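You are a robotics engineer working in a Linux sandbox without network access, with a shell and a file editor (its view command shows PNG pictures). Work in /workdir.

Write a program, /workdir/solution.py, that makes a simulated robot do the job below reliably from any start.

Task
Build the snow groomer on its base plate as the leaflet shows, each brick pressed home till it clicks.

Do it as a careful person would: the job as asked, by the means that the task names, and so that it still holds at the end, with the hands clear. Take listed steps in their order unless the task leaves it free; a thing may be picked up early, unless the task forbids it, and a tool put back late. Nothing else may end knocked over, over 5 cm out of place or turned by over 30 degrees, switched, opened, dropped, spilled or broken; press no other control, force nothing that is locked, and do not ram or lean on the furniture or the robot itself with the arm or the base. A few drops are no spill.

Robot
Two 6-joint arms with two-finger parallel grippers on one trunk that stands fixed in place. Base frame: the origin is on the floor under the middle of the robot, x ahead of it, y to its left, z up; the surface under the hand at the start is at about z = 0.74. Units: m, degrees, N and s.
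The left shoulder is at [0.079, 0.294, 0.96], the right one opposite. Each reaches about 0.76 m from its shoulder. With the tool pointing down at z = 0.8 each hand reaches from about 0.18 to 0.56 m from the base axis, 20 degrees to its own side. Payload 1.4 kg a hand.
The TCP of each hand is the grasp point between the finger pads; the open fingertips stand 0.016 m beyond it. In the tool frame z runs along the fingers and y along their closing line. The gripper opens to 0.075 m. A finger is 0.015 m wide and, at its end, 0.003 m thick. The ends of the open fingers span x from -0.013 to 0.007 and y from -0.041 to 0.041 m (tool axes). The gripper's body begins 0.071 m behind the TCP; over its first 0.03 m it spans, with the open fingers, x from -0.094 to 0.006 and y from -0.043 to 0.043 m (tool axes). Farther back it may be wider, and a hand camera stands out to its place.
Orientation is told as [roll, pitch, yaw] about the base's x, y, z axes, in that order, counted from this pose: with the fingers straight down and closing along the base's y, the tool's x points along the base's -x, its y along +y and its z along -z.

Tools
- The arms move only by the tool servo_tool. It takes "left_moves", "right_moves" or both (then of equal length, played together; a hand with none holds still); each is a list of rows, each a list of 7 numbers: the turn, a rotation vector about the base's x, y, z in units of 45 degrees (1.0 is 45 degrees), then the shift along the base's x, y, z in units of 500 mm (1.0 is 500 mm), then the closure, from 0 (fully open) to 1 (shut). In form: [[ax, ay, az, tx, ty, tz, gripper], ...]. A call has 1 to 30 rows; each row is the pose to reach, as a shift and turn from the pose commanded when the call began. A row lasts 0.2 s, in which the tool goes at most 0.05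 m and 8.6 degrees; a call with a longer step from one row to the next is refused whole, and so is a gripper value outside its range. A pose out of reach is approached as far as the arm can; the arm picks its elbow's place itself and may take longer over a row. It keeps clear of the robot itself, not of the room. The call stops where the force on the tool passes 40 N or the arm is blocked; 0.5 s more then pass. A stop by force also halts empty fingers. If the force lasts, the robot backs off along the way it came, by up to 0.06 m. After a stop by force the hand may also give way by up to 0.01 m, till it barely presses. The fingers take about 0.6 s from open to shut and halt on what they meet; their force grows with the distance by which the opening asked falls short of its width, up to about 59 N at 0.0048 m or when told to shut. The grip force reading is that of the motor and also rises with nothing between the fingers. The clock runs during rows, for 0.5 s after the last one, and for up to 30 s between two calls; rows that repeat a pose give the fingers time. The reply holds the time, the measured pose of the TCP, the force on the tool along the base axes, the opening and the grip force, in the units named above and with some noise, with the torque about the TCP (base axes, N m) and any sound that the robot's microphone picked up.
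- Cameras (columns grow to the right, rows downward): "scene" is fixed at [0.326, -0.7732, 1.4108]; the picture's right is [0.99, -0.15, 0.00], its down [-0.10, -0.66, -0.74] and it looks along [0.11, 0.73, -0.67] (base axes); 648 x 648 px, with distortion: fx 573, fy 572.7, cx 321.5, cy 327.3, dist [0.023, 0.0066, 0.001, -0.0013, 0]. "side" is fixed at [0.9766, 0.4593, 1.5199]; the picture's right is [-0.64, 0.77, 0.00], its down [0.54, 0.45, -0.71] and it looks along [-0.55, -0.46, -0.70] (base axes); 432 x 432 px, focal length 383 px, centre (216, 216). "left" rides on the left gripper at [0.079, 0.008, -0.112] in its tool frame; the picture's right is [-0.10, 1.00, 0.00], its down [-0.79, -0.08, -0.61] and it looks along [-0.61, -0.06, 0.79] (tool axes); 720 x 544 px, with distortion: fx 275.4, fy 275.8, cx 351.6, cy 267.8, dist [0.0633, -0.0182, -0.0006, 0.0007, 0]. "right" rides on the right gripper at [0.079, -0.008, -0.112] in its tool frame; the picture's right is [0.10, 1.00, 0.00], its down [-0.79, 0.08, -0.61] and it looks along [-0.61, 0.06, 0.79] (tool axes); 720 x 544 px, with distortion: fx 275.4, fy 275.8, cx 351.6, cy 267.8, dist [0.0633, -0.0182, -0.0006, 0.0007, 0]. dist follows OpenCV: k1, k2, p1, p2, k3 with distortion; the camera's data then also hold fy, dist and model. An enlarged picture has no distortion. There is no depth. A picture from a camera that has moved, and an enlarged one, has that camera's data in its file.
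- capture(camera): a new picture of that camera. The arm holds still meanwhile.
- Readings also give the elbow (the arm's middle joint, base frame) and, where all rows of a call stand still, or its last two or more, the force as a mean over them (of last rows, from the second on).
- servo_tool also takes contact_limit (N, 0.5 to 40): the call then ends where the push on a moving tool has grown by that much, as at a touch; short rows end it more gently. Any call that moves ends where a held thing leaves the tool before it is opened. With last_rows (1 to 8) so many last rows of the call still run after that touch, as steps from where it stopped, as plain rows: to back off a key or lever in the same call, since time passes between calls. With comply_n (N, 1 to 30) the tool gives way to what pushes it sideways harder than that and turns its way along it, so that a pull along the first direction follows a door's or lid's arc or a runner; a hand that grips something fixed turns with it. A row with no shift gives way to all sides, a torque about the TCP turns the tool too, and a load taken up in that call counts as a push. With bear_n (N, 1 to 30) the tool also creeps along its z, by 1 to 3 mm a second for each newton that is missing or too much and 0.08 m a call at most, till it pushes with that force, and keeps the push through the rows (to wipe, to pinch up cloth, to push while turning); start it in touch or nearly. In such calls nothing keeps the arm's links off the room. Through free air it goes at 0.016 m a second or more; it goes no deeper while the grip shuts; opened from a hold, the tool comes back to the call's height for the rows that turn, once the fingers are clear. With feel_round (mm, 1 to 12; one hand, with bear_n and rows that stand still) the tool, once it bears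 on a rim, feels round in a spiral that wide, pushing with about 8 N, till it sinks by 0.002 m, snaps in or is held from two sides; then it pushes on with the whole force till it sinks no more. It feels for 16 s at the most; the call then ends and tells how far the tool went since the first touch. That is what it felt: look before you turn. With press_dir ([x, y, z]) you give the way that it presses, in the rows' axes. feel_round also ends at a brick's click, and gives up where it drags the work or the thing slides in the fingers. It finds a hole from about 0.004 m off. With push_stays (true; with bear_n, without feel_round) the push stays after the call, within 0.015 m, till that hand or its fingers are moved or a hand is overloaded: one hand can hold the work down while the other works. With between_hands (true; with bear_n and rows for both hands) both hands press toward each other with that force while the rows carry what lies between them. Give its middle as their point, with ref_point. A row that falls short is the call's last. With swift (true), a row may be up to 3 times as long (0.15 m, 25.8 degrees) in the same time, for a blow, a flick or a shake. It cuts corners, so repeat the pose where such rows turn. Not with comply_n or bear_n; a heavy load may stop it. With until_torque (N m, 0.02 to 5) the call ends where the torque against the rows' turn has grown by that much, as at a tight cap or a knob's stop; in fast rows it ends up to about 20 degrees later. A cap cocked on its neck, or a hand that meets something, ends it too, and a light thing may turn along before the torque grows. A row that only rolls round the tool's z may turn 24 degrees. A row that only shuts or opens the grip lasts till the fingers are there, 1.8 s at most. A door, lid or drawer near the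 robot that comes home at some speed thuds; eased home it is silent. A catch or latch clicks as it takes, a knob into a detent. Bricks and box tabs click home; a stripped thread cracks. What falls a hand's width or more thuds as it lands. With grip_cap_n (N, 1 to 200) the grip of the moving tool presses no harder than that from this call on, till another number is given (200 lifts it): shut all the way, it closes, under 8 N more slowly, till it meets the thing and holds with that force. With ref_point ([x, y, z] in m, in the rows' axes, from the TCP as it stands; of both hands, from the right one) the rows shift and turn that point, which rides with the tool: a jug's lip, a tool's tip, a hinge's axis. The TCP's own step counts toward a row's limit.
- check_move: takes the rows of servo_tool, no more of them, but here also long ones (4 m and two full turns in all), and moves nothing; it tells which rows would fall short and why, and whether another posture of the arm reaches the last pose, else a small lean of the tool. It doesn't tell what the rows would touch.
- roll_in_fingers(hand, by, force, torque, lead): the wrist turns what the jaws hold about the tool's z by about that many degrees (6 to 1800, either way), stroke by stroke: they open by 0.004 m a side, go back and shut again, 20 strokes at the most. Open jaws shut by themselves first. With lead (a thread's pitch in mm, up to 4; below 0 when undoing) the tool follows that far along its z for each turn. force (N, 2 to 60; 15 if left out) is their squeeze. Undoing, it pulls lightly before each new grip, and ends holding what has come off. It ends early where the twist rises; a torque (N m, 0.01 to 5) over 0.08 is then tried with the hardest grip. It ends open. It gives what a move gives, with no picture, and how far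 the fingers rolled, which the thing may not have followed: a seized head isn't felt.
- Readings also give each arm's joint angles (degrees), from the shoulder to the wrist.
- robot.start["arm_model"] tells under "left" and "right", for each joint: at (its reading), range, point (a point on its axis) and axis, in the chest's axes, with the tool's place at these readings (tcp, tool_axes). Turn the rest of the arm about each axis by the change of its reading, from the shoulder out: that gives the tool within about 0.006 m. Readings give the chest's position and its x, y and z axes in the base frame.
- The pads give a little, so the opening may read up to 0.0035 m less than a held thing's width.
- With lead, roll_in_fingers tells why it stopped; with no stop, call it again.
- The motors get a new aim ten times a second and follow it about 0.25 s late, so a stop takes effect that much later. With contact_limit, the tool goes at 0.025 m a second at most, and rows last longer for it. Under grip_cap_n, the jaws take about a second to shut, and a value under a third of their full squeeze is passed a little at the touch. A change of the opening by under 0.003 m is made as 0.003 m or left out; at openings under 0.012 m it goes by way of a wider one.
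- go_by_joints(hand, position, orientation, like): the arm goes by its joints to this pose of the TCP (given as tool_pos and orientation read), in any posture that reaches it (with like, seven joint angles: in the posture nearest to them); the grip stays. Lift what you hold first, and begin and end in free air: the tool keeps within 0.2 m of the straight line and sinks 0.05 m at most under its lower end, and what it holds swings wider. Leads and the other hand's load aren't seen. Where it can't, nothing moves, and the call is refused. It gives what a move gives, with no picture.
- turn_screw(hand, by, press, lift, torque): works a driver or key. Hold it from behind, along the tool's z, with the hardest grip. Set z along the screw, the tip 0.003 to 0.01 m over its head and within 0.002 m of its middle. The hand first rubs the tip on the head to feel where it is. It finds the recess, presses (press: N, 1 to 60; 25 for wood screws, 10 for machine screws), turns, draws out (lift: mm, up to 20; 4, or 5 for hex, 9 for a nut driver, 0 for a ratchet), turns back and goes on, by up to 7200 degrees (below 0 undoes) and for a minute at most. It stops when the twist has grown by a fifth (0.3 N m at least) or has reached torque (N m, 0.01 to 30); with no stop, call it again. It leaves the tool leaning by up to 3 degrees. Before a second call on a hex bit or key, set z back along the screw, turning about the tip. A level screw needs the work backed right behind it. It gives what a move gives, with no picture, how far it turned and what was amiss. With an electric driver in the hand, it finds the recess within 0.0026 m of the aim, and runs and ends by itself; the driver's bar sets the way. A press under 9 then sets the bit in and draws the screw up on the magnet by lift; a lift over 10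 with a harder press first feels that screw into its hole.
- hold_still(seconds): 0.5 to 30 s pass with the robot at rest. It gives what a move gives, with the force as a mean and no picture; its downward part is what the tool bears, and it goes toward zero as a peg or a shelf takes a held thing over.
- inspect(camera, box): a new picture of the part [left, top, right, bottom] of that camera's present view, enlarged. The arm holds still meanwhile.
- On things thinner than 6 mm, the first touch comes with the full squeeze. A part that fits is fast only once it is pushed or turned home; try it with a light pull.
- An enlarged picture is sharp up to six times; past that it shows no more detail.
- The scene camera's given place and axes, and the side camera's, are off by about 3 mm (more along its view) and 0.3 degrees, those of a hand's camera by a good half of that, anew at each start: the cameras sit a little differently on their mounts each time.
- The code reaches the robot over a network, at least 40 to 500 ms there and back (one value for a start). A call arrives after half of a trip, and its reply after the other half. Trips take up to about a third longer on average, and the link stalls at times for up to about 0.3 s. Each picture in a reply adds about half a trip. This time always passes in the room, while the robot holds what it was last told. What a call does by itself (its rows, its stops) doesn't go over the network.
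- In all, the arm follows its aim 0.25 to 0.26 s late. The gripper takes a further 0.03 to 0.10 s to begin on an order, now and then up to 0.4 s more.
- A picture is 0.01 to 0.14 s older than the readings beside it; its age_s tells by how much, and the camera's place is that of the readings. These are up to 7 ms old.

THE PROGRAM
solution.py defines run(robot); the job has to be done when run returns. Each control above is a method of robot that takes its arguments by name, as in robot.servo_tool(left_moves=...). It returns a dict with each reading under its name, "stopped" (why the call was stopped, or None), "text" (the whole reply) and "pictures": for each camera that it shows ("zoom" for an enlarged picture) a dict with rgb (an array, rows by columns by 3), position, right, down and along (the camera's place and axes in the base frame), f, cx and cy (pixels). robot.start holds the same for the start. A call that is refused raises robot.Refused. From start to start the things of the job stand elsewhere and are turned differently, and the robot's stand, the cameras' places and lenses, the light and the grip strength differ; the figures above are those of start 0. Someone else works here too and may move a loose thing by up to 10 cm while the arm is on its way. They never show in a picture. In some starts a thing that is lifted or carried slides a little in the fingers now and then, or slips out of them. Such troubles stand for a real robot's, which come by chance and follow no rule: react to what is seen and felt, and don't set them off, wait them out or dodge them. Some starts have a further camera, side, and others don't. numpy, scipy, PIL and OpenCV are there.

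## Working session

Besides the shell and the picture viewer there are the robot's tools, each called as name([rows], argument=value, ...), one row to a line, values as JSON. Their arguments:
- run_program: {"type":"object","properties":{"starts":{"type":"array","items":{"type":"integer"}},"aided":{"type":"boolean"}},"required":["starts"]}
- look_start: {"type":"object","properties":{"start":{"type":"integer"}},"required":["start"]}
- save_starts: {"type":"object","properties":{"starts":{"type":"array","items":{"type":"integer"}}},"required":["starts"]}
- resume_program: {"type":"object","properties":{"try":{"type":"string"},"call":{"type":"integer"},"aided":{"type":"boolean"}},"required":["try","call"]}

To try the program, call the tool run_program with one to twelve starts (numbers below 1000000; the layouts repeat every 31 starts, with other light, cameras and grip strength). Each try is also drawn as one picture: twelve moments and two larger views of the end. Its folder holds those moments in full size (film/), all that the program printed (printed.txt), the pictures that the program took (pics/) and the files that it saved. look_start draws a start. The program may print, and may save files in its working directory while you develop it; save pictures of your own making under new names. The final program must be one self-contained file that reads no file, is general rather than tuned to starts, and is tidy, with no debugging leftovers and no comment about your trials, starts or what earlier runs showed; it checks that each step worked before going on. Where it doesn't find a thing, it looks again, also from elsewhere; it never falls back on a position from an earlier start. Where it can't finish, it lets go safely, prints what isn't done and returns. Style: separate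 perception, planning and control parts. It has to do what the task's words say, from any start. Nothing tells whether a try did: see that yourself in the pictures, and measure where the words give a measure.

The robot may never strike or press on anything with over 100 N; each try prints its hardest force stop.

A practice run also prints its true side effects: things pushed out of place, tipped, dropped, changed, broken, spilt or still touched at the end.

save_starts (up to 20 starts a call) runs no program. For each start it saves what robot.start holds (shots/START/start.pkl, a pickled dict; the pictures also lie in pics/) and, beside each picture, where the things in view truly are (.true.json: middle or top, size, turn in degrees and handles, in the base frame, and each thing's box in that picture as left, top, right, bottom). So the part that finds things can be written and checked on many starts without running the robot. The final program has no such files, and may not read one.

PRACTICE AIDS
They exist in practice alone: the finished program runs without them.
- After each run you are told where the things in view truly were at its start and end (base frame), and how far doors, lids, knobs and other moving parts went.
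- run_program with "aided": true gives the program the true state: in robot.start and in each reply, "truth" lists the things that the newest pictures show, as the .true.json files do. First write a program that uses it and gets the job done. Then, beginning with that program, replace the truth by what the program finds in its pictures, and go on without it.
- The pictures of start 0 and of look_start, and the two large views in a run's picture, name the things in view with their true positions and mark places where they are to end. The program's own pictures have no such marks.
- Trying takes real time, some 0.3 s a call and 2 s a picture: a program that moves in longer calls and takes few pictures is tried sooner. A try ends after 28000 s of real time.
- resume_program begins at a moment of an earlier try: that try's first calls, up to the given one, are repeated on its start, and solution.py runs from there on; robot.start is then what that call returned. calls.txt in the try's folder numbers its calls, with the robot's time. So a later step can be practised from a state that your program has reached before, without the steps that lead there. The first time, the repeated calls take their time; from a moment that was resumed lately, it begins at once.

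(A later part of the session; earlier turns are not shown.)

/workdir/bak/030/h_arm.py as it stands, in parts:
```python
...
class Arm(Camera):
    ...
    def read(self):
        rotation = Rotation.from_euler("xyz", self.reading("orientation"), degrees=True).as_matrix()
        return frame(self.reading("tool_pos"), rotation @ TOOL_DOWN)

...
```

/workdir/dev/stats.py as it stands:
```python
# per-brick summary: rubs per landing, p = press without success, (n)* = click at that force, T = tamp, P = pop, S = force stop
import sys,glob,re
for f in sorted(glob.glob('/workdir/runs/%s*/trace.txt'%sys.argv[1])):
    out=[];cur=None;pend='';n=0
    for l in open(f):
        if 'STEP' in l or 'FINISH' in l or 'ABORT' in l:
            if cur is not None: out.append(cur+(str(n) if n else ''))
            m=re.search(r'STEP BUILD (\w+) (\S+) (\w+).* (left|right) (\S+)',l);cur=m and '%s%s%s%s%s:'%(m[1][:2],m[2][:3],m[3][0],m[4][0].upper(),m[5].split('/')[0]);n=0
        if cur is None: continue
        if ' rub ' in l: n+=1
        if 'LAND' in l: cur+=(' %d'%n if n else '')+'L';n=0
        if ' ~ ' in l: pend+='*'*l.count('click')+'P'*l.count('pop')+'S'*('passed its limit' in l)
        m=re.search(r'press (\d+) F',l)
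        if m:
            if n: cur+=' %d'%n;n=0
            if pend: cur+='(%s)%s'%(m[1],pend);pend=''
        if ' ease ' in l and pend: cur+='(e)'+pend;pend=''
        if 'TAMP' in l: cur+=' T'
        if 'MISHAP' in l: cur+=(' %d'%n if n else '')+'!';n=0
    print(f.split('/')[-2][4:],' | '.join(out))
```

run_program(starts=[172,173,174,175,176,177,178,179])

```text
start 172: the program ran to its end; ended at 1055 s after 697 calls; force stops 0; side effects: none; picture: runs/042_start172/film.png
truly, at the start (base frame, m): light blue base plate middle [0.564, -0.027, 0.745], turned 179.0 degrees; yellow two-by-four sloped brick middle [0.575, -0.258, 0.752], turned -122.0 degrees; grey two-by-four brick middle [0.618, 0.151, 0.752], turned -2.0 degrees; black two-by-two sloped brick middle [0.374, -0.196, 0.752], turned 171.0 degrees; black two-by-two sloped brick middle [0.473, -0.216, 0.752], turned -120.0 degrees; black two-by-four brick middle [0.48, -0.141, 0.752], turned -33.0 degrees; black two-by-four brick middle [0.499, 0.223, 0.752], turned 122.0 degrees; red two-by-six brick middle [0.587, 0.233, 0.752], turned -93.0 degrees; yellow one-by-two brick middle [0.624, 0.445, 0.752], turned 42.0 degrees; yellow one-by-two brick middle [0.641, 0.23, 0.752], turned -11.0 degrees; red two-by-six brick middle [0.644, -0.434, 0.752], turned -28.0 degrees; white two-by-four brick middle [0.385, -0.127, 0.752], turned 173.0 degrees; red two-by-four sloped brick middle [0.448, -0.287, 0.752], turned 57.0 degrees; red two-by-four building plate middle [0.514, -0.421, 0.745], turned -140.0 degrees; orange round brick middle [0.545, 0.356, 0.752], turned -147.0 degrees; grey round brick middle [0.39, 0.407, 0.752], turned -12.0 degrees
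truly, at the end (base frame, m): light blue base plate middle [0.454, 0.057, 0.745], turned -125.0 degrees; yellow two-by-four sloped brick middle [0.408, -0.009, 0.758], turned -125.0 degrees; grey two-by-four brick middle [0.499, 0.123, 0.758], turned 145.0 degrees; black two-by-two sloped brick middle [0.409, 0.049, 0.758], turned -125.0 degrees; black two-by-two sloped brick middle [0.462, 0.012, 0.758], turned -125.0 degrees; black two-by-four brick middle [0.489, 0.052, 0.758], turned 55.0 degrees; black two-by-four brick middle [0.437, 0.088, 0.758], turned 55.0 degrees; red two-by-six brick middle [0.454, 0.057, 0.777], turned 145.0 degrees; yellow one-by-two brick middle [0.414, 0.055, 0.777], turned -35.0 degrees; yellow one-by-two brick middle [0.466, 0.019, 0.777], turned 145.0 degrees; red two-by-six brick middle [0.472, 0.083, 0.777], turned 145.0 degrees; white two-by-four brick middle [0.454, 0.057, 0.797], turned 145.0 degrees; red two-by-four sloped brick middle [0.472, 0.083, 0.797], turned 55.0 degrees; red two-by-four building plate middle [0.454, 0.057, 0.809], turned -35.0 degrees; orange round brick middle [0.454, 0.057, 0.822], turned 145.0 degrees; grey round brick middle [0.448, 0.09, 0.816], turned -141.0 degrees

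start 173: the program ran to its end; ended at 1127 s after 682 calls; force stops 0; side effects: none; picture: runs/042_start173/film.png
truly, at the start (base frame, m): light blue base plate middle [0.493, -0.019, 0.745], turned 177.0 degrees; yellow two-by-four sloped brick middle [0.39, -0.36, 0.752], turned -33.0 degrees; grey two-by-four brick middle [0.626, 0.279, 0.752], turned 132.0 degrees; black two-by-two sloped brick middle [0.525, -0.143, 0.752], turned 120.0 degrees; black two-by-two sloped brick middle [0.684, -0.393, 0.752], turned -175.0 degrees; black two-by-four brick middle [0.545, -0.476, 0.752], turned 136.0 degrees; black two-by-four brick middle [0.443, 0.278, 0.752], turned 166.0 degrees; red two-by-six brick middle [0.48, 0.482, 0.752], turned 28.0 degrees; yellow one-by-two brick middle [0.342, -0.077, 0.752], turned -175.0 degrees; yellow one-by-two brick middle [0.542, 0.409, 0.752], turned -14.0 degrees; red two-by-six brick middle [0.591, -0.212, 0.752], turned 96.0 degrees; white two-by-four brick middle [0.424, 0.157, 0.752], turned 90.0 degrees; red two-by-four sloped brick middle [0.409, -0.157, 0.752], turned 34.0 degrees; red two-by-four building plate middle [0.501, -0.337, 0.745], turned -138.0 degrees; orange round brick middle [0.522, 0.208, 0.752], turned 148.0 degrees; grey round brick middle [0.564, 0.099, 0.752], turned -168.0 degrees
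truly, at the end (base frame, m): light blue base plate middle [0.42, 0.129, 0.745], turned 106.0 degrees; yellow two-by-four sloped brick middle [0.398, 0.206, 0.758], turned 106.0 degrees; grey two-by-four brick middle [0.442, 0.052, 0.758], turned 16.0 degrees; black two-by-two sloped brick middle [0.442, 0.168, 0.758], turned 106.0 degrees; black two-by-two sloped brick middle [0.38, 0.151, 0.758], turned 106.0 degrees; black two-by-four brick middle [0.393, 0.105, 0.758], turned -74.0 degrees; black two-by-four brick middle [0.455, 0.122, 0.758], turned 106.0 degrees; red two-by-six brick middle [0.42, 0.129, 0.777], turned 16.0 degrees; yellow one-by-two brick middle [0.444, 0.161, 0.777], turned -164.0 degrees; yellow one-by-two brick middle [0.382, 0.143, 0.777], turned -164.0 degrees; red two-by-six brick middle [0.429, 0.098, 0.777], turned 16.0 degrees; white two-by-four brick middle [0.42, 0.129, 0.796], turned 16.0 degrees; red two-by-four sloped brick middle [0.429, 0.098, 0.797], turned -74.0 degrees; red two-by-four building plate middle [0.42, 0.129, 0.809], turned -164.0 degrees; orange round brick middle [0.42, 0.129, 0.822], turned 106.0 degrees; grey round brick middle [0.449, 0.113, 0.816], turned 120.0 degrees
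the red 2x6 brick isn't where it was

start 174: the program ran to its end; ended at 1302 s after 769 calls; force stops 0; side effects: none; picture: runs/042_start174/film.png
truly, at the start (base frame, m): light blue base plate middle [0.631, -0.189, 0.745], turned -1.0 degrees; yellow two-by-four sloped brick middle [0.443, -0.106, 0.752], turned -20.0 degrees; grey two-by-four brick middle [0.673, 0.079, 0.752], turned 65.0 degrees; black two-by-two sloped brick middle [0.444, -0.422, 0.752], turned -168.0 degrees; black two-by-two sloped brick middle [0.732, -0.441, 0.752], turned -83.0 degrees; black two-by-four brick middle [0.437, -0.194, 0.752], turned 6.0 degrees; black two-by-four brick middle [0.438, 0.381, 0.752], turned 51.0 degrees; red two-by-six brick middle [0.513, 0.013, 0.752], turned -52.0 degrees; yellow one-by-two brick middle [0.489, 0.212, 0.752], turned 51.0 degrees; yellow one-by-two brick middle [0.476, 0.275, 0.752], turned 85.0 degrees; red two-by-six brick middle [0.438, -0.3, 0.752], turned -133.0 degrees; white two-by-four brick middle [0.639, -0.028, 0.752], turned -151.0 degrees; red two-by-four sloped brick middle [0.534, -0.432, 0.752], turned -68.0 degrees; red two-by-four building plate middle [0.487, -0.555, 0.745], turned 101.0 degrees; orange round brick middle [0.578, 0.189, 0.752], turned 132.0 degrees; grey round brick middle [0.478, 0.091, 0.752], turned -88.0 degrees
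truly, at the end (base frame, m): light blue base plate middle [0.495, -0.257, 0.745], turned -58.0 degrees; yellow two-by-four sloped brick middle [0.538, -0.325, 0.758], turned -58.0 degrees; grey two-by-four brick middle [0.452, -0.189, 0.758], turned -148.0 degrees; black two-by-two sloped brick middle [0.485, -0.301, 0.758], turned -58.0 degrees; black two-by-two sloped brick middle [0.539, -0.267, 0.758], turned -58.0 degrees; black two-by-four brick middle [0.459, -0.261, 0.758], turned -58.0 degrees; black two-by-four brick middle [0.513, -0.226, 0.758], turned -58.0 degrees; red two-by-six brick middle [0.478, -0.23, 0.777], turned -148.0 degrees; yellow one-by-two brick middle [0.481, -0.294, 0.777], turned 32.0 degrees; yellow one-by-two brick middle [0.535, -0.26, 0.777], turned 32.0 degrees; red two-by-six brick middle [0.495, -0.257, 0.777], turned -148.0 degrees; white two-by-four brick middle [0.495, -0.257, 0.796], turned 32.0 degrees; red two-by-four sloped brick middle [0.478, -0.23, 0.796], turned 122.0 degrees; red two-by-four building plate middle [0.495, -0.257, 0.809], turned -148.0 degrees; orange round brick middle [0.495, -0.257, 0.822], turned -147.0 degrees; grey round brick middle [0.462, -0.25, 0.816], turned -134.0 degrees
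the right hand touched something on its way down

start 175: the program ran to its end; ended at 957 s after 601 calls; force stops 0; side effects: none; picture: runs/042_start175/film.png
truly, at the start (base frame, m): light blue base plate middle [0.477, -0.017, 0.745], turned 90.0 degrees; yellow two-by-four sloped brick middle [0.364, -0.018, 0.752], turned -153.0 degrees; grey two-by-four brick middle [0.493, 0.164, 0.752], turned 88.0 degrees; black two-by-two sloped brick middle [0.543, -0.164, 0.752], turned -91.0 degrees; black two-by-two sloped brick middle [0.61, -0.338, 0.752], turned 178.0 degrees; black two-by-four brick middle [0.44, -0.241, 0.752], turned -176.0 degrees; black two-by-four brick middle [0.594, -0.022, 0.752], turned 31.0 degrees; red two-by-six brick middle [0.602, 0.282, 0.752], turned 23.0 degrees; yellow one-by-two brick middle [0.311, 0.395, 0.752], turned 149.0 degrees; yellow one-by-two brick middle [0.617, 0.13, 0.752], turned 46.0 degrees; red two-by-six brick middle [0.416, -0.417, 0.752], turned -142.0 degrees; white two-by-four brick middle [0.387, 0.176, 0.752], turned -3.0 degrees; red two-by-four sloped brick middle [0.338, -0.307, 0.752], turned -57.0 degrees; red two-by-four building plate middle [0.384, -0.17, 0.745], turned -30.0 degrees; orange round brick middle [0.411, 0.245, 0.752], turned -75.0 degrees; grey round brick middle [0.384, 0.327, 0.752], turned -109.0 degrees
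truly, at the end (base frame, m): light blue base plate middle [0.37, -0.019, 0.745], turned 92.0 degrees; yellow two-by-four sloped brick middle [0.373, -0.099, 0.758], turned -88.0 degrees; grey two-by-four brick middle [0.367, 0.061, 0.758], turned 2.0 degrees; black two-by-two sloped brick middle [0.339, -0.052, 0.758], turned -88.0 degrees; black two-by-two sloped brick middle [0.403, -0.05, 0.758], turned -88.0 degrees; black two-by-four brick middle [0.337, -0.004, 0.758], turned -88.0 degrees; black two-by-four brick middle [0.401, -0.002, 0.758], turned -88.0 degrees; red two-by-six brick middle [0.369, 0.013, 0.777], turned -178.0 degrees; yellow one-by-two brick middle [0.339, -0.044, 0.777], turned 2.0 degrees; yellow one-by-two brick middle [0.403, -0.041, 0.777], turned 2.0 degrees; red two-by-six brick middle [0.37, -0.019, 0.777], turned -178.0 degrees; white two-by-four brick middle [0.37, -0.019, 0.796], turned 2.0 degrees; red two-by-four sloped brick middle [0.369, 0.013, 0.797], turned 92.0 degrees; red two-by-four building plate middle [0.37, -0.019, 0.809], turned 2.0 degrees; orange round brick middle [0.37, -0.019, 0.822], turned -88.0 degrees; grey round brick middle [0.345, 0.005, 0.816], turned -176.0 degrees
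the red 2x6 brick isn't where it was

start 176: the program ran to its end; ended at 980 s after 567 calls; force stops 0; side effects: none; picture: runs/042_start176/film.png
truly, at the start (base frame, m): light blue base plate middle [0.566, -0.013, 0.745], turned 163.0 degrees; yellow two-by-four sloped brick middle [0.454, -0.351, 0.752], turned 82.0 degrees; grey two-by-four brick middle [0.584, 0.219, 0.752], turned 2.0 degrees; black two-by-two sloped brick middle [0.513, -0.419, 0.752], turned 146.0 degrees; black two-by-two sloped brick middle [0.454, -0.188, 0.752], turned -170.0 degrees; black two-by-four brick middle [0.673, -0.347, 0.752], turned 112.0 degrees; black two-by-four brick middle [0.707, 0.436, 0.752], turned 13.0 degrees; red two-by-six brick middle [0.481, 0.315, 0.752], turned -33.0 degrees; yellow one-by-two brick middle [0.385, 0.219, 0.752], turned -73.0 degrees; yellow one-by-two brick middle [0.461, 0.188, 0.752], turned 132.0 degrees; red two-by-six brick middle [0.51, -0.196, 0.752], turned 93.0 degrees; white two-by-four brick middle [0.37, -0.12, 0.752], turned 81.0 degrees; red two-by-four sloped brick middle [0.371, -0.272, 0.752], turned -110.0 degrees; red two-by-four building plate middle [0.602, -0.219, 0.745], turned 130.0 degrees; orange round brick middle [0.524, 0.154, 0.752], turned -29.0 degrees; grey round brick middle [0.334, -0.014, 0.752], turned 131.0 degrees
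truly, at the end (base frame, m): light blue base plate middle [0.455, -0.003, 0.745], turned 119.0 degrees; yellow two-by-four sloped brick middle [0.494, -0.072, 0.758], turned -61.0 degrees; grey two-by-four brick middle [0.416, 0.067, 0.758], turned 29.0 degrees; black two-by-two sloped brick middle [0.443, -0.046, 0.758], turned -61.0 degrees; black two-by-two sloped brick middle [0.499, -0.015, 0.758], turned -61.0 degrees; black two-by-four brick middle [0.419, -0.004, 0.758], turned 119.0 degrees; black two-by-four brick middle [0.475, 0.027, 0.758], turned -61.0 degrees; red two-by-six brick middle [0.439, 0.025, 0.777], turned 29.0 degrees; yellow one-by-two brick middle [0.439, -0.039, 0.777], turned -151.0 degrees; yellow one-by-two brick middle [0.495, -0.008, 0.777], turned 29.0 degrees; red two-by-six brick middle [0.455, -0.003, 0.777], turned -151.0 degrees; white two-by-four brick middle [0.455, -0.003, 0.797], turned 29.0 degrees; red two-by-four sloped brick middle [0.439, 0.025, 0.797], turned 119.0 degrees; red two-by-four building plate middle [0.455, -0.003, 0.809], turned -151.0 degrees; orange round brick middle [0.455, -0.003, 0.822], turned -61.0 degrees; grey round brick middle [0.422, 0.007, 0.816], turned -17.0 degrees
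the red 2x6 brick isn't where it was

start 177: the program ran to its end; ended at 1032 s after 699 calls; force stops 0; side effects: none; picture: runs/042_start177/film.png
truly, at the start (base frame, m): light blue base plate middle [0.477, -0.065, 0.745], turned -91.0 degrees; yellow two-by-four sloped brick middle [0.586, -0.362, 0.752], turned 5.0 degrees; grey two-by-four brick middle [0.611, 0.254, 0.752], turned 21.0 degrees; black two-by-two sloped brick middle [0.37, -0.334, 0.752], turned 152.0 degrees; black two-by-two sloped brick middle [0.599, -0.139, 0.752], turned -85.0 degrees; black two-by-four brick middle [0.338, -0.104, 0.752], turned -96.0 degrees; black two-by-four brick middle [0.36, 0.12, 0.752], turned 60.0 degrees; red two-by-six brick middle [0.437, 0.366, 0.752], turned 132.0 degrees; yellow one-by-two brick middle [0.433, 0.183, 0.752], turned 154.0 degrees; yellow one-by-two brick middle [0.473, 0.102, 0.752], turned -124.0 degrees; red two-by-six brick middle [0.419, -0.257, 0.752], turned -165.0 degrees; white two-by-four brick middle [0.332, 0.026, 0.752], turned 141.0 degrees; red two-by-four sloped brick middle [0.503, -0.261, 0.752], turned 177.0 degrees; red two-by-four building plate middle [0.322, -0.182, 0.745], turned 159.0 degrees; orange round brick middle [0.381, 0.463, 0.752], turned 61.0 degrees; grey round brick middle [0.305, 0.199, 0.752], turned -131.0 degrees
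truly, at the end (base frame, m): light blue base plate middle [0.448, -0.119, 0.745], turned -89.0 degrees; yellow two-by-four sloped brick middle [0.449, -0.199, 0.758], turned -89.0 degrees; grey two-by-four brick middle [0.447, -0.039, 0.758], turned 1.0 degrees; black two-by-two sloped brick middle [0.416, -0.151, 0.758], turned -89.0 degrees; black two-by-two sloped brick middle [0.48, -0.15, 0.758], turned -89.0 degrees; black two-by-four brick middle [0.416, -0.103, 0.758], turned -89.0 degrees; black two-by-four brick middle [0.48, -0.103, 0.758], turned 91.0 degrees; red two-by-six brick middle [0.447, -0.087, 0.777], turned -179.0 degrees; yellow one-by-two brick middle [0.48, -0.142, 0.777], turned -179.0 degrees; yellow one-by-two brick middle [0.416, -0.143, 0.777], turned -179.0 degrees; red two-by-six brick middle [0.448, -0.119, 0.777], turned -179.0 degrees; white two-by-four brick middle [0.448, -0.119, 0.797], turned 1.0 degrees; red two-by-four sloped brick middle [0.447, -0.087, 0.797], turned 91.0 degrees; red two-by-four building plate middle [0.448, -0.119, 0.809], turned -179.0 degrees; orange round brick middle [0.448, -0.12, 0.822], turned 1.0 degrees; grey round brick middle [0.423, -0.096, 0.816], turned -97.0 degrees
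the base plate isn't where it was

start 178: the program ran to its end; ended at 1261 s after 719 calls; force stops 0; side effects: none; picture: runs/042_start178/film.png
truly, at the start (base frame, m): light blue base plate middle [0.624, -0.035, 0.745], turned -12.0 degrees; yellow two-by-four sloped brick middle [0.515, -0.231, 0.752], turned 69.0 degrees; grey two-by-four brick middle [0.379, 0.128, 0.752], turned -66.0 degrees; black two-by-two sloped brick middle [0.767, -0.316, 0.752], turned -1.0 degrees; black two-by-two sloped brick middle [0.443, -0.189, 0.752], turned -1.0 degrees; black two-by-four brick middle [0.434, -0.47, 0.752], turned -106.0 degrees; black two-by-four brick middle [0.451, -0.042, 0.752], turned -145.0 degrees; red two-by-six brick middle [0.561, 0.23, 0.752], turned 78.0 degrees; yellow one-by-two brick middle [0.372, 0.375, 0.752], turned -60.0 degrees; yellow one-by-two brick middle [0.471, 0.126, 0.752], turned -110.0 degrees; red two-by-six brick middle [0.59, -0.195, 0.752], turned 81.0 degrees; white two-by-four brick middle [0.38, 0.038, 0.752], turned -81.0 degrees; red two-by-four sloped brick middle [0.546, -0.345, 0.752], turned -43.0 degrees; red two-by-four building plate middle [0.592, -0.482, 0.745], turned 76.0 degrees; orange round brick middle [0.499, 0.398, 0.752], turned 103.0 degrees; grey round brick middle [0.446, 0.072, 0.752], turned 150.0 degrees
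truly, at the end (base frame, m): light blue base plate middle [0.501, 0.224, 0.745], turned -73.0 degrees; yellow two-by-four sloped brick middle [0.524, 0.147, 0.758], turned -73.0 degrees; grey two-by-four brick middle [0.478, 0.301, 0.758], turned 17.0 degrees; black two-by-two sloped brick middle [0.541, 0.202, 0.758], turned -73.0 degrees; black two-by-two sloped brick middle [0.48, 0.184, 0.758], turned -73.0 degrees; black two-by-four brick middle [0.527, 0.248, 0.758], turned -73.0 degrees; black two-by-four brick middle [0.466, 0.23, 0.758], turned -73.0 degrees; red two-by-six brick middle [0.501, 0.224, 0.777], turned -163.0 degrees; yellow one-by-two brick middle [0.478, 0.192, 0.777], turned -164.0 degrees; yellow one-by-two brick middle [0.539, 0.21, 0.777], turned -163.0 degrees; red two-by-six brick middle [0.492, 0.255, 0.777], turned 17.0 degrees; white two-by-four brick middle [0.501, 0.224, 0.797], turned 17.0 degrees; red two-by-four sloped brick middle [0.492, 0.255, 0.797], turned 107.0 degrees; red two-by-four building plate middle [0.501, 0.224, 0.809], turned 17.0 degrees; orange round brick middle [0.501, 0.224, 0.822], turned 16.0 degrees; grey round brick middle [0.471, 0.24, 0.816], turned 82.0 degrees
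the yellow 2x4 slope isn't where it was
the left hand shut at 0 mm instead of 25 mm

start 179: the program ran to its end; ended at 1208 s after 756 calls; force stops 0; side effects: none; picture: runs/042_start179/film.png
truly, at the start (base frame, m): light blue base plate middle [0.594, -0.045, 0.745], turned -24.0 degrees; yellow two-by-four sloped brick middle [0.768, -0.321, 0.752], turned -123.0 degrees; grey two-by-four brick middle [0.446, 0.242, 0.752], turned -102.0 degrees; black two-by-two sloped brick middle [0.501, -0.258, 0.752], turned -58.0 degrees; black two-by-two sloped brick middle [0.563, -0.177, 0.752], turned 180.0 degrees; black two-by-four brick middle [0.637, -0.258, 0.752], turned 49.0 degrees; black two-by-four brick middle [0.398, 0.107, 0.752], turned -99.0 degrees; red two-by-six brick middle [0.69, 0.315, 0.752], turned -140.0 degrees; yellow one-by-two brick middle [0.481, 0.086, 0.752], turned -158.0 degrees; yellow one-by-two brick middle [0.657, 0.221, 0.752], turned 120.0 degrees; red two-by-six brick middle [0.426, -0.043, 0.752], turned -62.0 degrees; white two-by-four brick middle [0.506, 0.209, 0.752], turned -93.0 degrees; red two-by-four sloped brick middle [0.469, -0.192, 0.752], turned -88.0 degrees; red two-by-four building plate middle [0.437, -0.444, 0.745], turned 14.0 degrees; orange round brick middle [0.538, 0.331, 0.752], turned -60.0 degrees; grey round brick middle [0.41, 0.357, 0.752], turned 41.0 degrees
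truly, at the end (base frame, m): light blue base plate middle [0.514, 0.186, 0.745], turned -89.0 degrees; yellow two-by-four sloped brick middle [0.515, 0.106, 0.758], turned -89.0 degrees; grey two-by-four brick middle [0.513, 0.266, 0.758], turned -179.0 degrees; black two-by-two sloped brick middle [0.546, 0.154, 0.758], turned -89.0 degrees; black two-by-two sloped brick middle [0.482, 0.154, 0.758], turned -89.0 degrees; black two-by-four brick middle [0.546, 0.202, 0.758], turned 91.0 degrees; black two-by-four brick middle [0.482, 0.202, 0.758], turned -89.0 degrees; red two-by-six brick middle [0.513, 0.218, 0.777], turned -179.0 degrees; yellow one-by-two brick middle [0.482, 0.162, 0.777], turned -179.0 degrees; yellow one-by-two brick middle [0.546, 0.162, 0.777], turned -179.0 degrees; red two-by-six brick middle [0.514, 0.186, 0.777], turned 1.0 degrees; white two-by-four brick middle [0.514, 0.186, 0.797], turned 1.0 degrees; red two-by-four sloped brick middle [0.513, 0.218, 0.797], turned 91.0 degrees; red two-by-four building plate middle [0.514, 0.186, 0.809], turned 1.0 degrees; orange round brick middle [0.514, 0.186, 0.822], turned 1.0 degrees; grey round brick middle [0.49, 0.21, 0.816], turned -31.0 degrees
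the orange round brick isn't where it was
```

```bash
cd /workdir; grep -h "FINISH\|END" runs/042_*/trace.txt | cut -c1-60; python3 dev/stats.py 042; grep "MISHAP" runs/042_*/trace.txt
```

```text
[697] FINISH built 15 home 15 t=1055 plate 454.3 56.2 739.5 
[697] END cpu 223 MB 536
[682] FINISH built 15 home 15 t=1127 plate 419.4 129.6 740.3
[682] END cpu 225 MB 510
[769] FINISH built 15 home 15 t=1302 plate 494.0 -257.7 741.
[769] END cpu 229 MB 539
[601] FINISH built 15 home 15 t=957 plate 370.3 -19.1 741.4 
[601] END cpu 225 MB 557
[567] FINISH built 15 home 15 t=980 plate 455.8 -3.6 739.4 0
[567] END cpu 210 MB 565
[699] FINISH built 15 home 15 t=1032 plate 449.3 -119.7 739.
[699] END cpu 232 MB 561
[719] FINISH built 15 home 15 t=1261 plate 501.3 224.6 740.4
[719] END cpu 230 MB 539
[756] FINISH built 15 home 15 t=1208 plate 513.1 185.3 740.0
[756] END cpu 238 MB 559
start172 gr2x4bL0:L(30)* | ye2x4sR10:L(99)* | bl2x2sR10:L 3(18)* | bl2x2sR10:L 2 1 2(18)* | bl2x4bL0:L(30)* | bl2x4bR20:L(30)* | ye1x2bL0:L 2 3(18)* | ye1x2bR0:L(18)* | re2x6bL10:L(99)* | re2x6bL10:L(30)* | wh2x4bR20:L(30)* | re2x4pR20:L(30)* | re2x4sL0:L(30)* | grroubL0:L 1(18)* | orroubL10:L 1(18)*
start173 gr2x4bL0:L 6(30)* | ye2x4sL0:L(18)* | bl2x2sL0:L(18)* | bl2x2sL0:L 1(36)* | bl2x4bL0:L 3(30)* | bl2x4bR20:L 1(18)* | ye1x2bL0:L 1(18)* | ye1x2bL0:L 3(18)* | re2x6bL0:L 1(36)* | re2x6bL0:L 1(30)* | wh2x4bL0:L 1(30)* | re2x4pL0:L(30)* | re2x4sL0:L 1(30)* | grroubL20:L 1(30)* | orroubL0:L(18)*
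start174 gr2x4bR0:L 1(18)* | ye2x4sR0:L(30)* | bl2x2sR-10:L 1(18)* | bl2x2sR0:L 1(18)* | bl2x4bR0:L 1(30)* | bl2x4bR0:L(30)* | ye1x2bR0:L(18)* | ye1x2bR0:L 3(18)* | re2x6bR0:L(30)* | re2x6bR0:L(18)* | wh2x4bR0:L 1(36)* | re2x4pR10:L(30)* | re2x4sR0:L(36)* | grroubR0:L(18)* | orroubR0:! | orroubR0:L(18)*
start175 gr2x4bL0:L(30)* | ye2x4sR0:L(30)* | bl2x2sR10:L 1(18)* | bl2x2sR20:L 1(30)* | bl2x4bR0:L(30)* | bl2x4bR0:L 3(18)* | ye1x2bL0:L 1(18)* | ye1x2bR0:L 1(18)* | re2x6bR0:! | re2x6bR10:L 1(30)* | re2x6bL0:L(30)* | wh2x4bL0:L 1(30)* | re2x4pR0:L(30)* | re2x4sR0:L(30)* | grroubL0:L 1(18)* | orroubL10:L 2(18)*
start176 gr2x4bL20:L(30)* | ye2x4sR0:L 2(30)* | bl2x2sR0:L 2(18)* | bl2x2sR10:L(18)* | bl2x4bR0:L 2(30)* | bl2x4bL10:L 1(30)* | ye1x2bL0:L 1(18)* | ye1x2bL20:L(18)* | re2x6bR10:! | re2x6bR10:L 1(30)* | re2x6bL0:L 1(30)* | wh2x4bR0:L 1(30)* | re2x4pR20:L(30)* | re2x4sR0:L(30)* | grroubR0:L 1(18)* | orroubL-10:L 1(18)*
start177 gr2x4bL20:L(30)* | ye2x4sR20:! | ye2x4sR0:L 6(30)* | bl2x2sR0:L 4(18)* | bl2x2sR0:L 3(18)* | bl2x4bR0:L(30)* | bl2x4bR10:L 3(30)* | ye1x2bR0:L 1(18)* | ye1x2bR0:L 1(18)* | re2x6bR10:L 1(30)* | re2x6bR0:L 1(30)* | wh2x4bR0:L 2(18)* | re2x4pR0:L 2(30)* | re2x4sR0:L 2(30)* | grroubR20:L(30)* | orroubR0:L(18)*
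start178 gr2x4bL0:L(30)* | ye2x4sL0:! | ye2x4sL10:L 1(30)* | bl2x2sL0:L 2(18)* | bl2x2sL0:L 1(18)* | bl2x4bL0:L(18)* | bl2x4bL0:L(30)* | ye1x2bL0:L(18)* | ye1x2bL0:L 1(36)*P(12)*P T(e)* | re2x6bL0:L 1(30)* | re2x6bL0:! | re2x6bL10:L(30)* | wh2x4bL0:L 1(30)* | re2x4pL0:L 1(30)* | re2x4sL-10:L(30)* | grroubL0:L 1(18)* | orroubL0:L(18)*
start179 gr2x4bL0:L 1(30)* | ye2x4sL-10:L(36)* | bl2x2sL0:L 1(18)* | bl2x2sL0:L(18)* | bl2x4bL0:L(30)* | bl2x4bL0:L 1(30)* | ye1x2bL0:L(18)* | ye1x2bL0:L 4(30)**P(12)P T(e)* | re2x6bL10:L 1(30)* | re2x6bL0:L 1(30)* | wh2x4bL10:L(18)* | re2x4pL0:L(18)* | re2x4sL0:L 1(30)* | grroubL0:L 1(18)* | orroubL0:! | orroubL0:L(18)*
runs/042_start173/trace.txt:[442] MISHAP the red 2x6 brick isn't where it was
runs/042_start174/trace.txt:[743] MISHAP the right hand touched something on its way down
runs/042_start175/trace.txt:[342] MISHAP the red 2x6 brick isn't where it was
runs/042_start176/trace.txt:[338] MISHAP the red 2x6 brick isn't where it was
runs/042_start177/trace.txt:[107] MISHAP the base plate isn't where it was
runs/042_start178/trace.txt:[142] MISHAP the yellow 2x4 slope isn't where it was
runs/042_start178/trace.txt:[481] MISHAP the left hand shut at 0 mm instead of 25 mm
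runs/042_start179/trace.txt:[729] MISHAP the orange round brick isn't where it was
```

View /workdir/runs/042_start179/film.png

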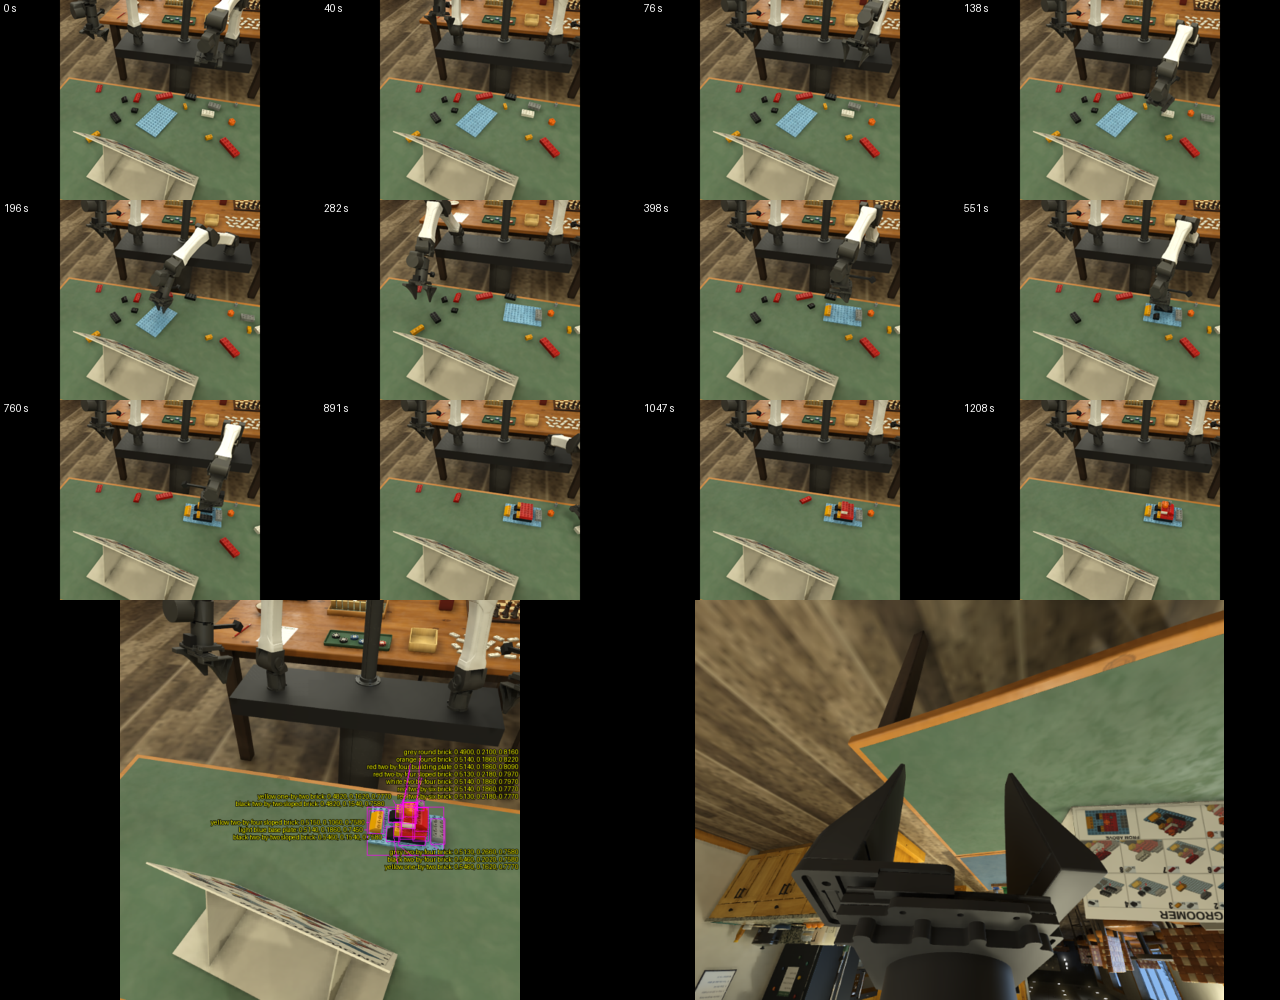

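```bash
cd /workdir; cat src/a_geometry.py src/b_bricks.py
```

```text
"""Builds the snow groomer of the leaflet on its base plate."""
import collections
import functools
import itertools
from dataclasses import dataclass, field, replace

import cv2
import numpy as np
from scipy.optimize import least_squares, linear_sum_assignment
from scipy.spatial import ConvexHull
from scipy.spatial.transform import Rotation

# ======================================================================================
# Geometry
# ======================================================================================

UP = np.array([0.0, 0.0, 1.0])
NO_POINTS = np.zeros((0, 3))
TOOL_DOWN = np.diag([-1.0, 1.0, -1.0])


def unit(v):
    return v / np.maximum(np.linalg.norm(v, axis=-1, keepdims=True), 1e-12)


def outward(azimuth):
    return np.stack([np.cos(azimuth), np.sin(azimuth), 0 * azimuth], -1)


def wrap(angle, period=2 * np.pi):
    return (angle + period / 2) % period - period / 2


def frame(position=(0, 0, 0), rotation=None):
    pose = np.eye(4)
    pose[:3, 3] = position
    if rotation is not None:
        pose[:3, :3] = rotation
    return pose


def turn(vector):
    return cv2.Rodrigues(np.asarray(vector, float))[0]


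def rotvec(rotation):
    return Rotation.from_matrix(rotation[:3, :3]).as_rotvec()


def twist(v):
    """The pose with shift v[:3] and rotation vector v[3:6]."""
    return frame(v[:3], turn(v[3:6]))


def twists(rows):
    poses = np.tile(np.eye(4), (len(rows), 1, 1))
    poses[:, :3, :3], poses[:, :3, 3] = Rotation.from_rotvec(rows[:, 3:]).as_matrix(), rows[:, :3]
    return poses


def untwist(pose):
    return np.r_[pose[:3, 3], rotvec(pose)]


def upright(x, y, z, yaw):
    return frame((x, y, z), turn(UP * yaw))


def yaw_of(pose):
    return np.arctan2(pose[1, 0] - pose[0, 1], pose[0, 0] + pose[1, 1])


def tilt_of(pose):
    return np.arccos(np.clip(pose[2, 2], -1, 1))


def inv(pose):
    return frame(-pose[:3, :3].T @ pose[:3, 3], pose[:3, :3].T)


def apply(pose, points):
    return np.asarray(points) @ pose[:3, :3].T + pose[:3, 3]


def carried(poses, points):
    """The points as they lie for each pose of a stack."""
    return points @ np.swapaxes(poses[..., :3, :3], -1, -2) + poses[..., None, :3, 3]


def shifted(pose, shift):
    """One pose or a stack of them, moved along the base's axes."""
    moved = np.array(pose, float)
    moved[..., :3, 3] += shift
    return moved


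def raised(pose, height):
    return shifted(pose, UP * height)


def displacement(a, b):
    """The shift and the turn, in the base's axes, that take the first pose to the second."""
    return np.r_[(b - a)[:3, 3], rotvec(b[:3, :3] @ a[:3, :3].T)]


def displaced(pose, by):
    return frame(pose[:3, 3] + by[:3], turn(by[3:]) @ pose[:3, :3])


def between(a, b, share):
    return displaced(a, share * displacement(a, b))


def slid(rest, pose):
    """The pose as far as sliding and turning on the level of `rest` account for it."""
    moved = inv(rest) @ pose
    return rest @ upright(*moved[:2, 3], 0, yaw_of(moved))


def tool_rotation(heading, tilt):
    """The fingers close across the heading and point along it by the tilt; the camera is behind them."""
    return turn(UP * heading) @ turn([0, -tilt, 0]) @ TOOL_DOWN


def gap(a, b):
    """Distance and angle between two poses."""
    return np.linalg.norm(displacement(a, b).reshape(2, 3), axis=1)


class Kinematics:
    """One arm's joints, from the arm model in the start readings. Angles are in radians."""

    def __init__(self, model, chest):
        used = [i for i, axis in enumerate(model["axis"]) if np.any(axis)]
        self.used = used
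        self.at = np.radians(model["at"])[used]
        self.low, self.high = np.radians(model["range"])[used].T
        self.points = np.array(model["point"])[used] + chest
        self.axes = unit(np.array(model["axis"], float)[used])
        left, _, right = np.linalg.svd(np.array(model["tool_axes"]).T)
        self.tool = frame(np.array(model["tcp"]) + chest, left @ right)
        base, shoulder, elbow, wrist, roll = self.points[:5]
        self.base = base[:2]
        self.shoulder = np.array([np.linalg.norm(shoulder[:2] - base[:2]), shoulder[2]])
        self.upper, self.fore = np.linalg.norm(elbow - shoulder), np.linalg.norm(wrist - elbow)
        centre = roll + self.axes[4] * ((wrist - roll) @ self.axes[4])
        self.drop = np.linalg.norm(centre - wrist)
        self.centre = apply(inv(self.tool), centre)
        self.signs = np.array([self.axes[0, 2], 1, 1, 1,
                               np.sign(self.axes[4, :2] @ (shoulder - base)[:2]),
                               np.sign(self.axes[5] @ self.tool[:3, 2])])
        self.zero = np.zeros(6)
        self.zero = self.at - self.inverse(self.tool)

    def forward(self, q):
        pose = np.eye(4)
        for point, axis, angle in zip(self.points, self.axes, q - self.at):
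            rotation = turn(axis * angle)
            pose = pose @ frame(point - rotation @ point, rotation)
        return pose @ self.tool

    def torques(self, q, wrench):
        """The joint torques with which the tool exerts this force and this torque about the TCP."""
        pose = self.forward(q)
        return np.array([displacement(pose, self.forward(q + step)) for step in 1e-5 * np.eye(6)]) @ wrench / 1e-5

    def inverse(self, pose):
        """Joint angles (elbow up) for one pose or a stack of them; NaN where out of reach."""
        x, z = pose[..., :3, 0], pose[..., :3, 2]
        centre = pose[..., :3, :3] @ self.centre + pose[..., :3, 3]
        out = centre[..., :2] - self.base
        azimuth = np.arctan2(out[..., 1], out[..., 0])
        radial = outward(azimuth)
        normal = np.cross(UP, radial)
        pitch = np.arctan2((z * radial).sum(-1), z[..., 2]) % (2 * np.pi)
        roll = np.arcsin(np.clip((z * normal).sum(-1), -1, 1))
        back = unit(np.cross(normal, z))
        spin = np.arctan2((np.cross(back, x) * z).sum(-1), (back * x).sum(-1))
        r = np.linalg.norm(out, axis=-1) - self.drop * np.sin(pitch) - self.shoulder[0]
        h = centre[..., 2] - self.drop * np.cos(pitch) - self.shoulder[1]
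        cosine = (r * r + h * h - self.upper ** 2 - self.fore ** 2) / (2 * self.upper * self.fore)
        bend = np.arccos(np.where(abs(cosine) <= 1, cosine, np.nan))
        lean = np.arctan2(r, h) - np.arctan2(self.fore * np.sin(bend), self.upper + self.fore * np.cos(bend))
        return np.stack([azimuth, lean, bend, pitch - lean - bend, roll, spin], -1) * self.signs + self.zero


# ======================================================================================
# The bricks, the leaflet and the hand
# ======================================================================================

PITCH, BRICK, THIN = 0.016, 0.0192, 0.0064
STUD_HEIGHT, STUD_RADIUS, STUD_BORE = 0.0042, 0.00463, 0.00292
PLAY = 0.00025      # a side stands this far inside its grid line, and its lower edge as far up
LIP = 0.0069        # height of the low side of a slope
WALL, SOCKET = 0.0029, 0.0048       # the thickness of a side, and the radius of the room for a stud within


def hull_planes(points):
    return ConvexHull(points).equations


def line_samples(a, b, step):
    count = max(2, int(np.linalg.norm(b - a) / step))
    share = (np.arange(count)[:, None] + 0.5) / count
    return a + share * (b - a), np.tile(unit(b - a), (count, 1))


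def ring_samples(centres, radius, count):
    a = 2 * np.pi * (np.arange(count) + 0.5) / count
    ring, along = np.c_[np.cos(a), np.sin(a), 0 * a], np.c_[-np.sin(a), np.cos(a), 0 * a]
    return (np.asarray(centres)[:, None] + radius * ring).reshape(-1, 3), np.tile(along, (len(centres), 1))


class Shape:
    """A kind of brick. Its origin is the middle of its underside; a slope falls toward +x."""

    def __init__(self, name, colour, nx, ny, height=BRICK, form="box"):
        self.name, self.colour, self.height, self.form = name, colour, height, form
        self.half = np.array([nx, ny]) * PITCH / 2 - PLAY
        self.radius = self.half[0] if form == "round" else np.linalg.norm(self.half)
        self.period = 2 * np.pi if form == "slope" else np.pi / 2 if nx == ny else np.pi
        if form == "round" and nx == 1:
            self.period = np.pi / 6
        self.turns = np.array([upright(0, 0, 0, a) for a in np.arange(0, 2 * np.pi - 0.01, self.period)])
        self.studs = np.array([[(i - (nx - 1) / 2) * PITCH, (j - (ny - 1) / 2) * PITCH, height]
                               for i in range(1 if form == "slope" else nx) for j in range(ny)])
        hx, hy = self.half
        if form == "round":
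            self.corners = ring_samples([[0, 0, PLAY], [0, 0, height]], hx, 24)[0]
            body = [ring_samples([[0, 0, z]], hx, 16 * nx + 12) for z in (PLAY, height)]
        else:
            section = [(-hx, PLAY), (hx, PLAY), (hx, height), (-hx, height)]
            if form == "slope":
                section[2:3] = [(hx, LIP), (0, height)]
            ends = np.array([[[x, y, z] for x, z in section] for y in (-hy, hy)])
            self.corners = ends.reshape(-1, 3)
            edges = list(zip(*ends)) + [(end[i - 1], end[i]) for end in ends for i in range(len(end))]
            body = [line_samples(a, b, 0.002) for a, b in edges]
        self.planes = hull_planes(self.corners)
        tops = self.studs + UP * STUD_HEIGHT
        rings = [ring_samples(tops, STUD_RADIUS, 12), ring_samples(tops, STUD_BORE, 12),
                 ring_samples(self.studs, STUD_RADIUS, 12)]
        self.points = np.vstack([p for p, _ in body + rings])
        self.tangents = np.vstack([t for _, t in body + rings])
        self.on_body = np.arange(len(self.points)) < sum(len(p) for p, _ in body)
        self.outline = np.vstack([self.corners, ring_samples(tops, STUD_RADIUS, 8)[0]])
        sides = [(side, 90) for side in np.arange(0, self.period - 0.01, np.pi / (6 if form == "round" else 2))]
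        self.falls = [self.settled(turn([0, np.radians(tilt), 0]) @ turn(-UP * side))      # the ways it lies if toppled
                      for side, tilt in sides + [(0, 139 if form == "slope" else 180)]]

    def underside(self):
        """The points and tangents of the edges that show from below: the inside of the walls, and pins or tubes."""
        inner = np.array([[-1, -1, 0], [1, -1, 0], [1, 1, 0], [-1, 1, 0]]) * np.r_[self.half - WALL, 0]
        edges = [line_samples(inner[i - 1], inner[i], 0.002) for i in range(4)]
        if self.form == "round":
            edges = [ring_samples([[0, 0, 0]], self.radius - WALL, 16)]
        thin = self.half.min() < PITCH / 2
        tubes = [[x, y, 0] for x in np.arange(PITCH - PLAY - self.half[0], self.half[0] - 0.005, PITCH).tolist() or [0]
                 for y in np.arange(PITCH - PLAY - self.half[1], self.half[1] - 0.005, PITCH)]
        for radius in [PITCH / 2 - SOCKET] if thin else [SOCKET, PITCH / np.sqrt(2) - SOCKET]:
            edges += [ring_samples(tubes, radius, 12)] if tubes else []
        return [np.vstack(part) for part in zip(*edges)]

    def settled(self, rotation):
        """The pose in which the shape, turned so, stands on the origin."""
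        points = self.outline @ rotation.T
        return frame(-np.r_[(points.min(0) + points.max(0))[:2] / 2, points[:, 2].min()], rotation)

    def __repr__(self):
        return self.name


BASE_PLATE = Shape("base plate", "blue", 12, 8, THIN)
GREY_2X4 = Shape("grey 2x4 brick", "grey", 2, 4)
BLACK_2X4 = Shape("black 2x4 brick", "black", 2, 4)
WHITE_2X4 = Shape("white 2x4 brick", "white", 2, 4)
RED_2X6 = Shape("red 2x6 brick", "red", 2, 6)
RED_PLATE = Shape("red 2x4 plate", "red", 2, 4, THIN)
YELLOW_1X2 = Shape("yellow 1x2 brick", "yellow", 1, 2)
YELLOW_SLOPE = Shape("yellow 2x4 slope", "yellow", 2, 4, form="slope")
RED_SLOPE = Shape("red 2x4 slope", "red", 2, 4, form="slope")
BLACK_SLOPE = Shape("black 2x2 slope", "black", 2, 2, form="slope")
GREY_ROUND = Shape("grey round brick", "grey", 1, 1, form="round")
ORANGE_ROUND = Shape("orange round brick", "orange", 2, 2, form="round")


@dataclass(eq=False)
class Seat:
    """Where the leaflet puts a brick: its middle in studs from the plate's corner stud."""
    step: int
    shape: Shape
    u: float
    v: float
    level: float
    turned: float = 0

    @property
    def pose(self):
        return upright((self.u - 5.5) * PITCH, (self.v - 3.5) * PITCH, THIN + self.level * BRICK,
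                       np.radians(self.turned))


LEAFLET = [
    Seat(2, GREY_2X4, 0.5, 3.5, 0), Seat(2, YELLOW_SLOPE, 10.5, 3.5, 0),
    Seat(3, BLACK_SLOPE, 7.5, 1.5, 0), Seat(3, BLACK_SLOPE, 7.5, 5.5, 0),
    Seat(4, BLACK_2X4, 4.5, 1.5, 0, 90), Seat(4, BLACK_2X4, 4.5, 5.5, 0, 90),
    Seat(5, YELLOW_1X2, 7, 1.5, 1), Seat(5, YELLOW_1X2, 7, 5.5, 1), Seat(5, RED_2X6, 5.5, 3.5, 1),
    Seat(6, RED_2X6, 3.5, 3.5, 1),
    Seat(7, WHITE_2X4, 5.5, 3.5, 2),
    Seat(8, RED_PLATE, 5.5, 3.5, 3), Seat(8, RED_SLOPE, 3.5, 3.5, 2, 180),
    Seat(9, GREY_ROUND, 4, 2, 3), Seat(9, ORANGE_ROUND, 5.5, 3.5, 3 + THIN / BRICK),
]

TABLE = 0.74        # about; the true height is measured
OPEN = 0.075
TIP = 0.016         # the fingertips' place along the tool's z
FINGER_POINT = np.array([0.0071, 0.0, 0.0138])       # between the fingers' corners that stand out in their camera
# Sections of a finger, from its tip up: z, least x, greatest x, thickness (tool frame).
FINGER = np.array([[TIP, -0.0055, 0.007, 0.0025], [-0.012, -0.030, 0.007, 0.0067],
                   [-0.033, -0.052, 0.008, 0.016], [-0.060, -0.097, 0.009, 0.028]])


def box_points(low, high, step=1.0):
    axes = [np.linspace(a, b, int((b - a) / step) + 2) for a, b in zip(low, high)]
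    return np.array(list(itertools.product(*axes)))


# The gripper's body, the wrist motor, the camera's arm and the camera (tool frame).
HAND = np.vstack([box_points((-0.097, -0.055, -0.1), (0.009, 0.055, -0.06), 0.041),
                  box_points((-0.135, -0.03, -0.2), (-0.07, 0.03, -0.14)),
                  box_points((0.0, -0.008, -0.131), (0.075, 0.008, -0.13), 0.02),
                  apply(frame((0.086, 0, -0.122), turn([0, -0.66, 0])),
                        box_points((-0.011, -0.019, -0.011), (0.011, 0.019, 0.011), 0.02))])


def hand_blocks(opening, grown):
    """Corner points of the convex pieces of the hand that its own camera sees."""
    fingers = [np.array([[x, side * (opening / 2 + y), z + grown] for z, x0, x1, thick in FINGER[i:i + 2]
                         for x in (x0 - grown, x1 + grown) for y in (-grown / 2, thick + grown)])
               for side in (-1, 1) for i in range(len(FINGER) - 1)]
    return fingers + [box_points((-0.097, -0.06, -0.12), (0.009 + grown, 0.06, -0.06 + grown))]


@functools.lru_cache(None)
def hand_points(narrowest, widest):
    """Points on the hand while the fingers move between two openings."""
    points = []
    for z in TIP - np.array([0, 3, 6, 10, 14, 19, 25, 32, 40, 50, 62]) / 1000:
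        x0, x1, thick = (np.interp(-z, -FINGER[:, 0], FINGER[:, i]) for i in (1, 2, 3))
        points += [[x, side * y, z] for x in np.linspace(x0, x1, 3 + int((x1 - x0) / 0.02))
                   for y in (narrowest / 2, widest / 2 + thick) for side in (-1, 1)]
    return np.vstack([points, HAND])
```

```bash
cd /workdir; cat > dev/unused.py <<'E'
import ast,re,glob,collections
src=''.join(open(f).read() for f in sorted(glob.glob('/workdir/src/*.py')))
tree=ast.parse(src)
uses=collections.Counter()
for n in ast.walk(tree):
    if isinstance(n,ast.Name) and isinstance(n.ctx,ast.Load): uses[n.id]+=1
    if isinstance(n,ast.Attribute) and isinstance(n.ctx,ast.Load): uses[n.attr]+=1
    if isinstance(n,ast.keyword): uses['kw:'+str(n.arg)]+=1
for n in ast.walk(tree):
    if isinstance(n,(ast.FunctionDef,ast.ClassDef)) and not uses[n.name] and not n.name.startswith('__') and n.name!='run': print('unused def',n.name)
    if isinstance(n,ast.Attribute) and isinstance(n.ctx,ast.Store) and not uses[n.attr]: print('attr never read',n.attr,n.lineno)
    if isinstance(n,(ast.Import,ast.ImportFrom)):
        for a in n.names:
            if not uses[(a.asname or a.name).split('.')[0]]: print('unused import',a.name)
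    if isinstance(n,ast.FunctionDef):
        loads={m.id for m in ast.walk(n) if isinstance(m,ast.Name) and isinstance(m.ctx,ast.Load)}
        for m in ast.walk(n):
            if isinstance(m,ast.Name) and isinstance(m.ctx,ast.Store) and m.id not in loads and m.id!='_': print('local unused',n.name,m.id)
        for a in n.args.args:
            if a.arg not in loads and a.arg!='self': print('arg unused',n.name,a.arg)
def top(body,where):
    for n in body:
        if isinstance(n,(ast.Assign,ast.AnnAssign)):
            for t in (n.targets if isinstance(n,ast.Assign) else [n.target]):
                for m in ast.walk(t):
                    if isinstance(m,ast.Name) and not uses[m.id]: print('const unused',where,m.id)
        if isinstance(n,ast.ClassDef): top(n.body,n.name)
top(tree.body,'')
import builtins
defined={n.name for n in ast.walk(tree) if isinstance(n,(ast.FunctionDef,ast.ClassDef))}|{m.id for m in ast.walk(tree) if isinstance(m,ast.Name) and isinstance(m.ctx,ast.Store)}|{a.arg for a in ast.walk(tree) if isinstance(a,ast.arg)}|{(a.asname or a.name) for n in ast.walk(tree) if isinstance(n,(ast.Import,ast.ImportFrom)) for a in n.names}|{n.name for n in ast.walk(tree) if isinstance(n,ast.ExceptHandler)}
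print('undefined',{m.id for m in ast.walk(tree) if isinstance(m,ast.Name) and isinstance(m.ctx,ast.Load) and m.id not in defined and not hasattr(builtins,m.id)})
L=src.split('\n');print('lines',len(L),'over 120:',sum(len(l)>120 for l in L),'over 130:',sum(len(l)>130 for l in L),'max',max(map(len,L)))
E
python3 dev/unused.py
```

```text
undefined set()
lines 2948 over 120: 35 over 130: 3 max 135
```

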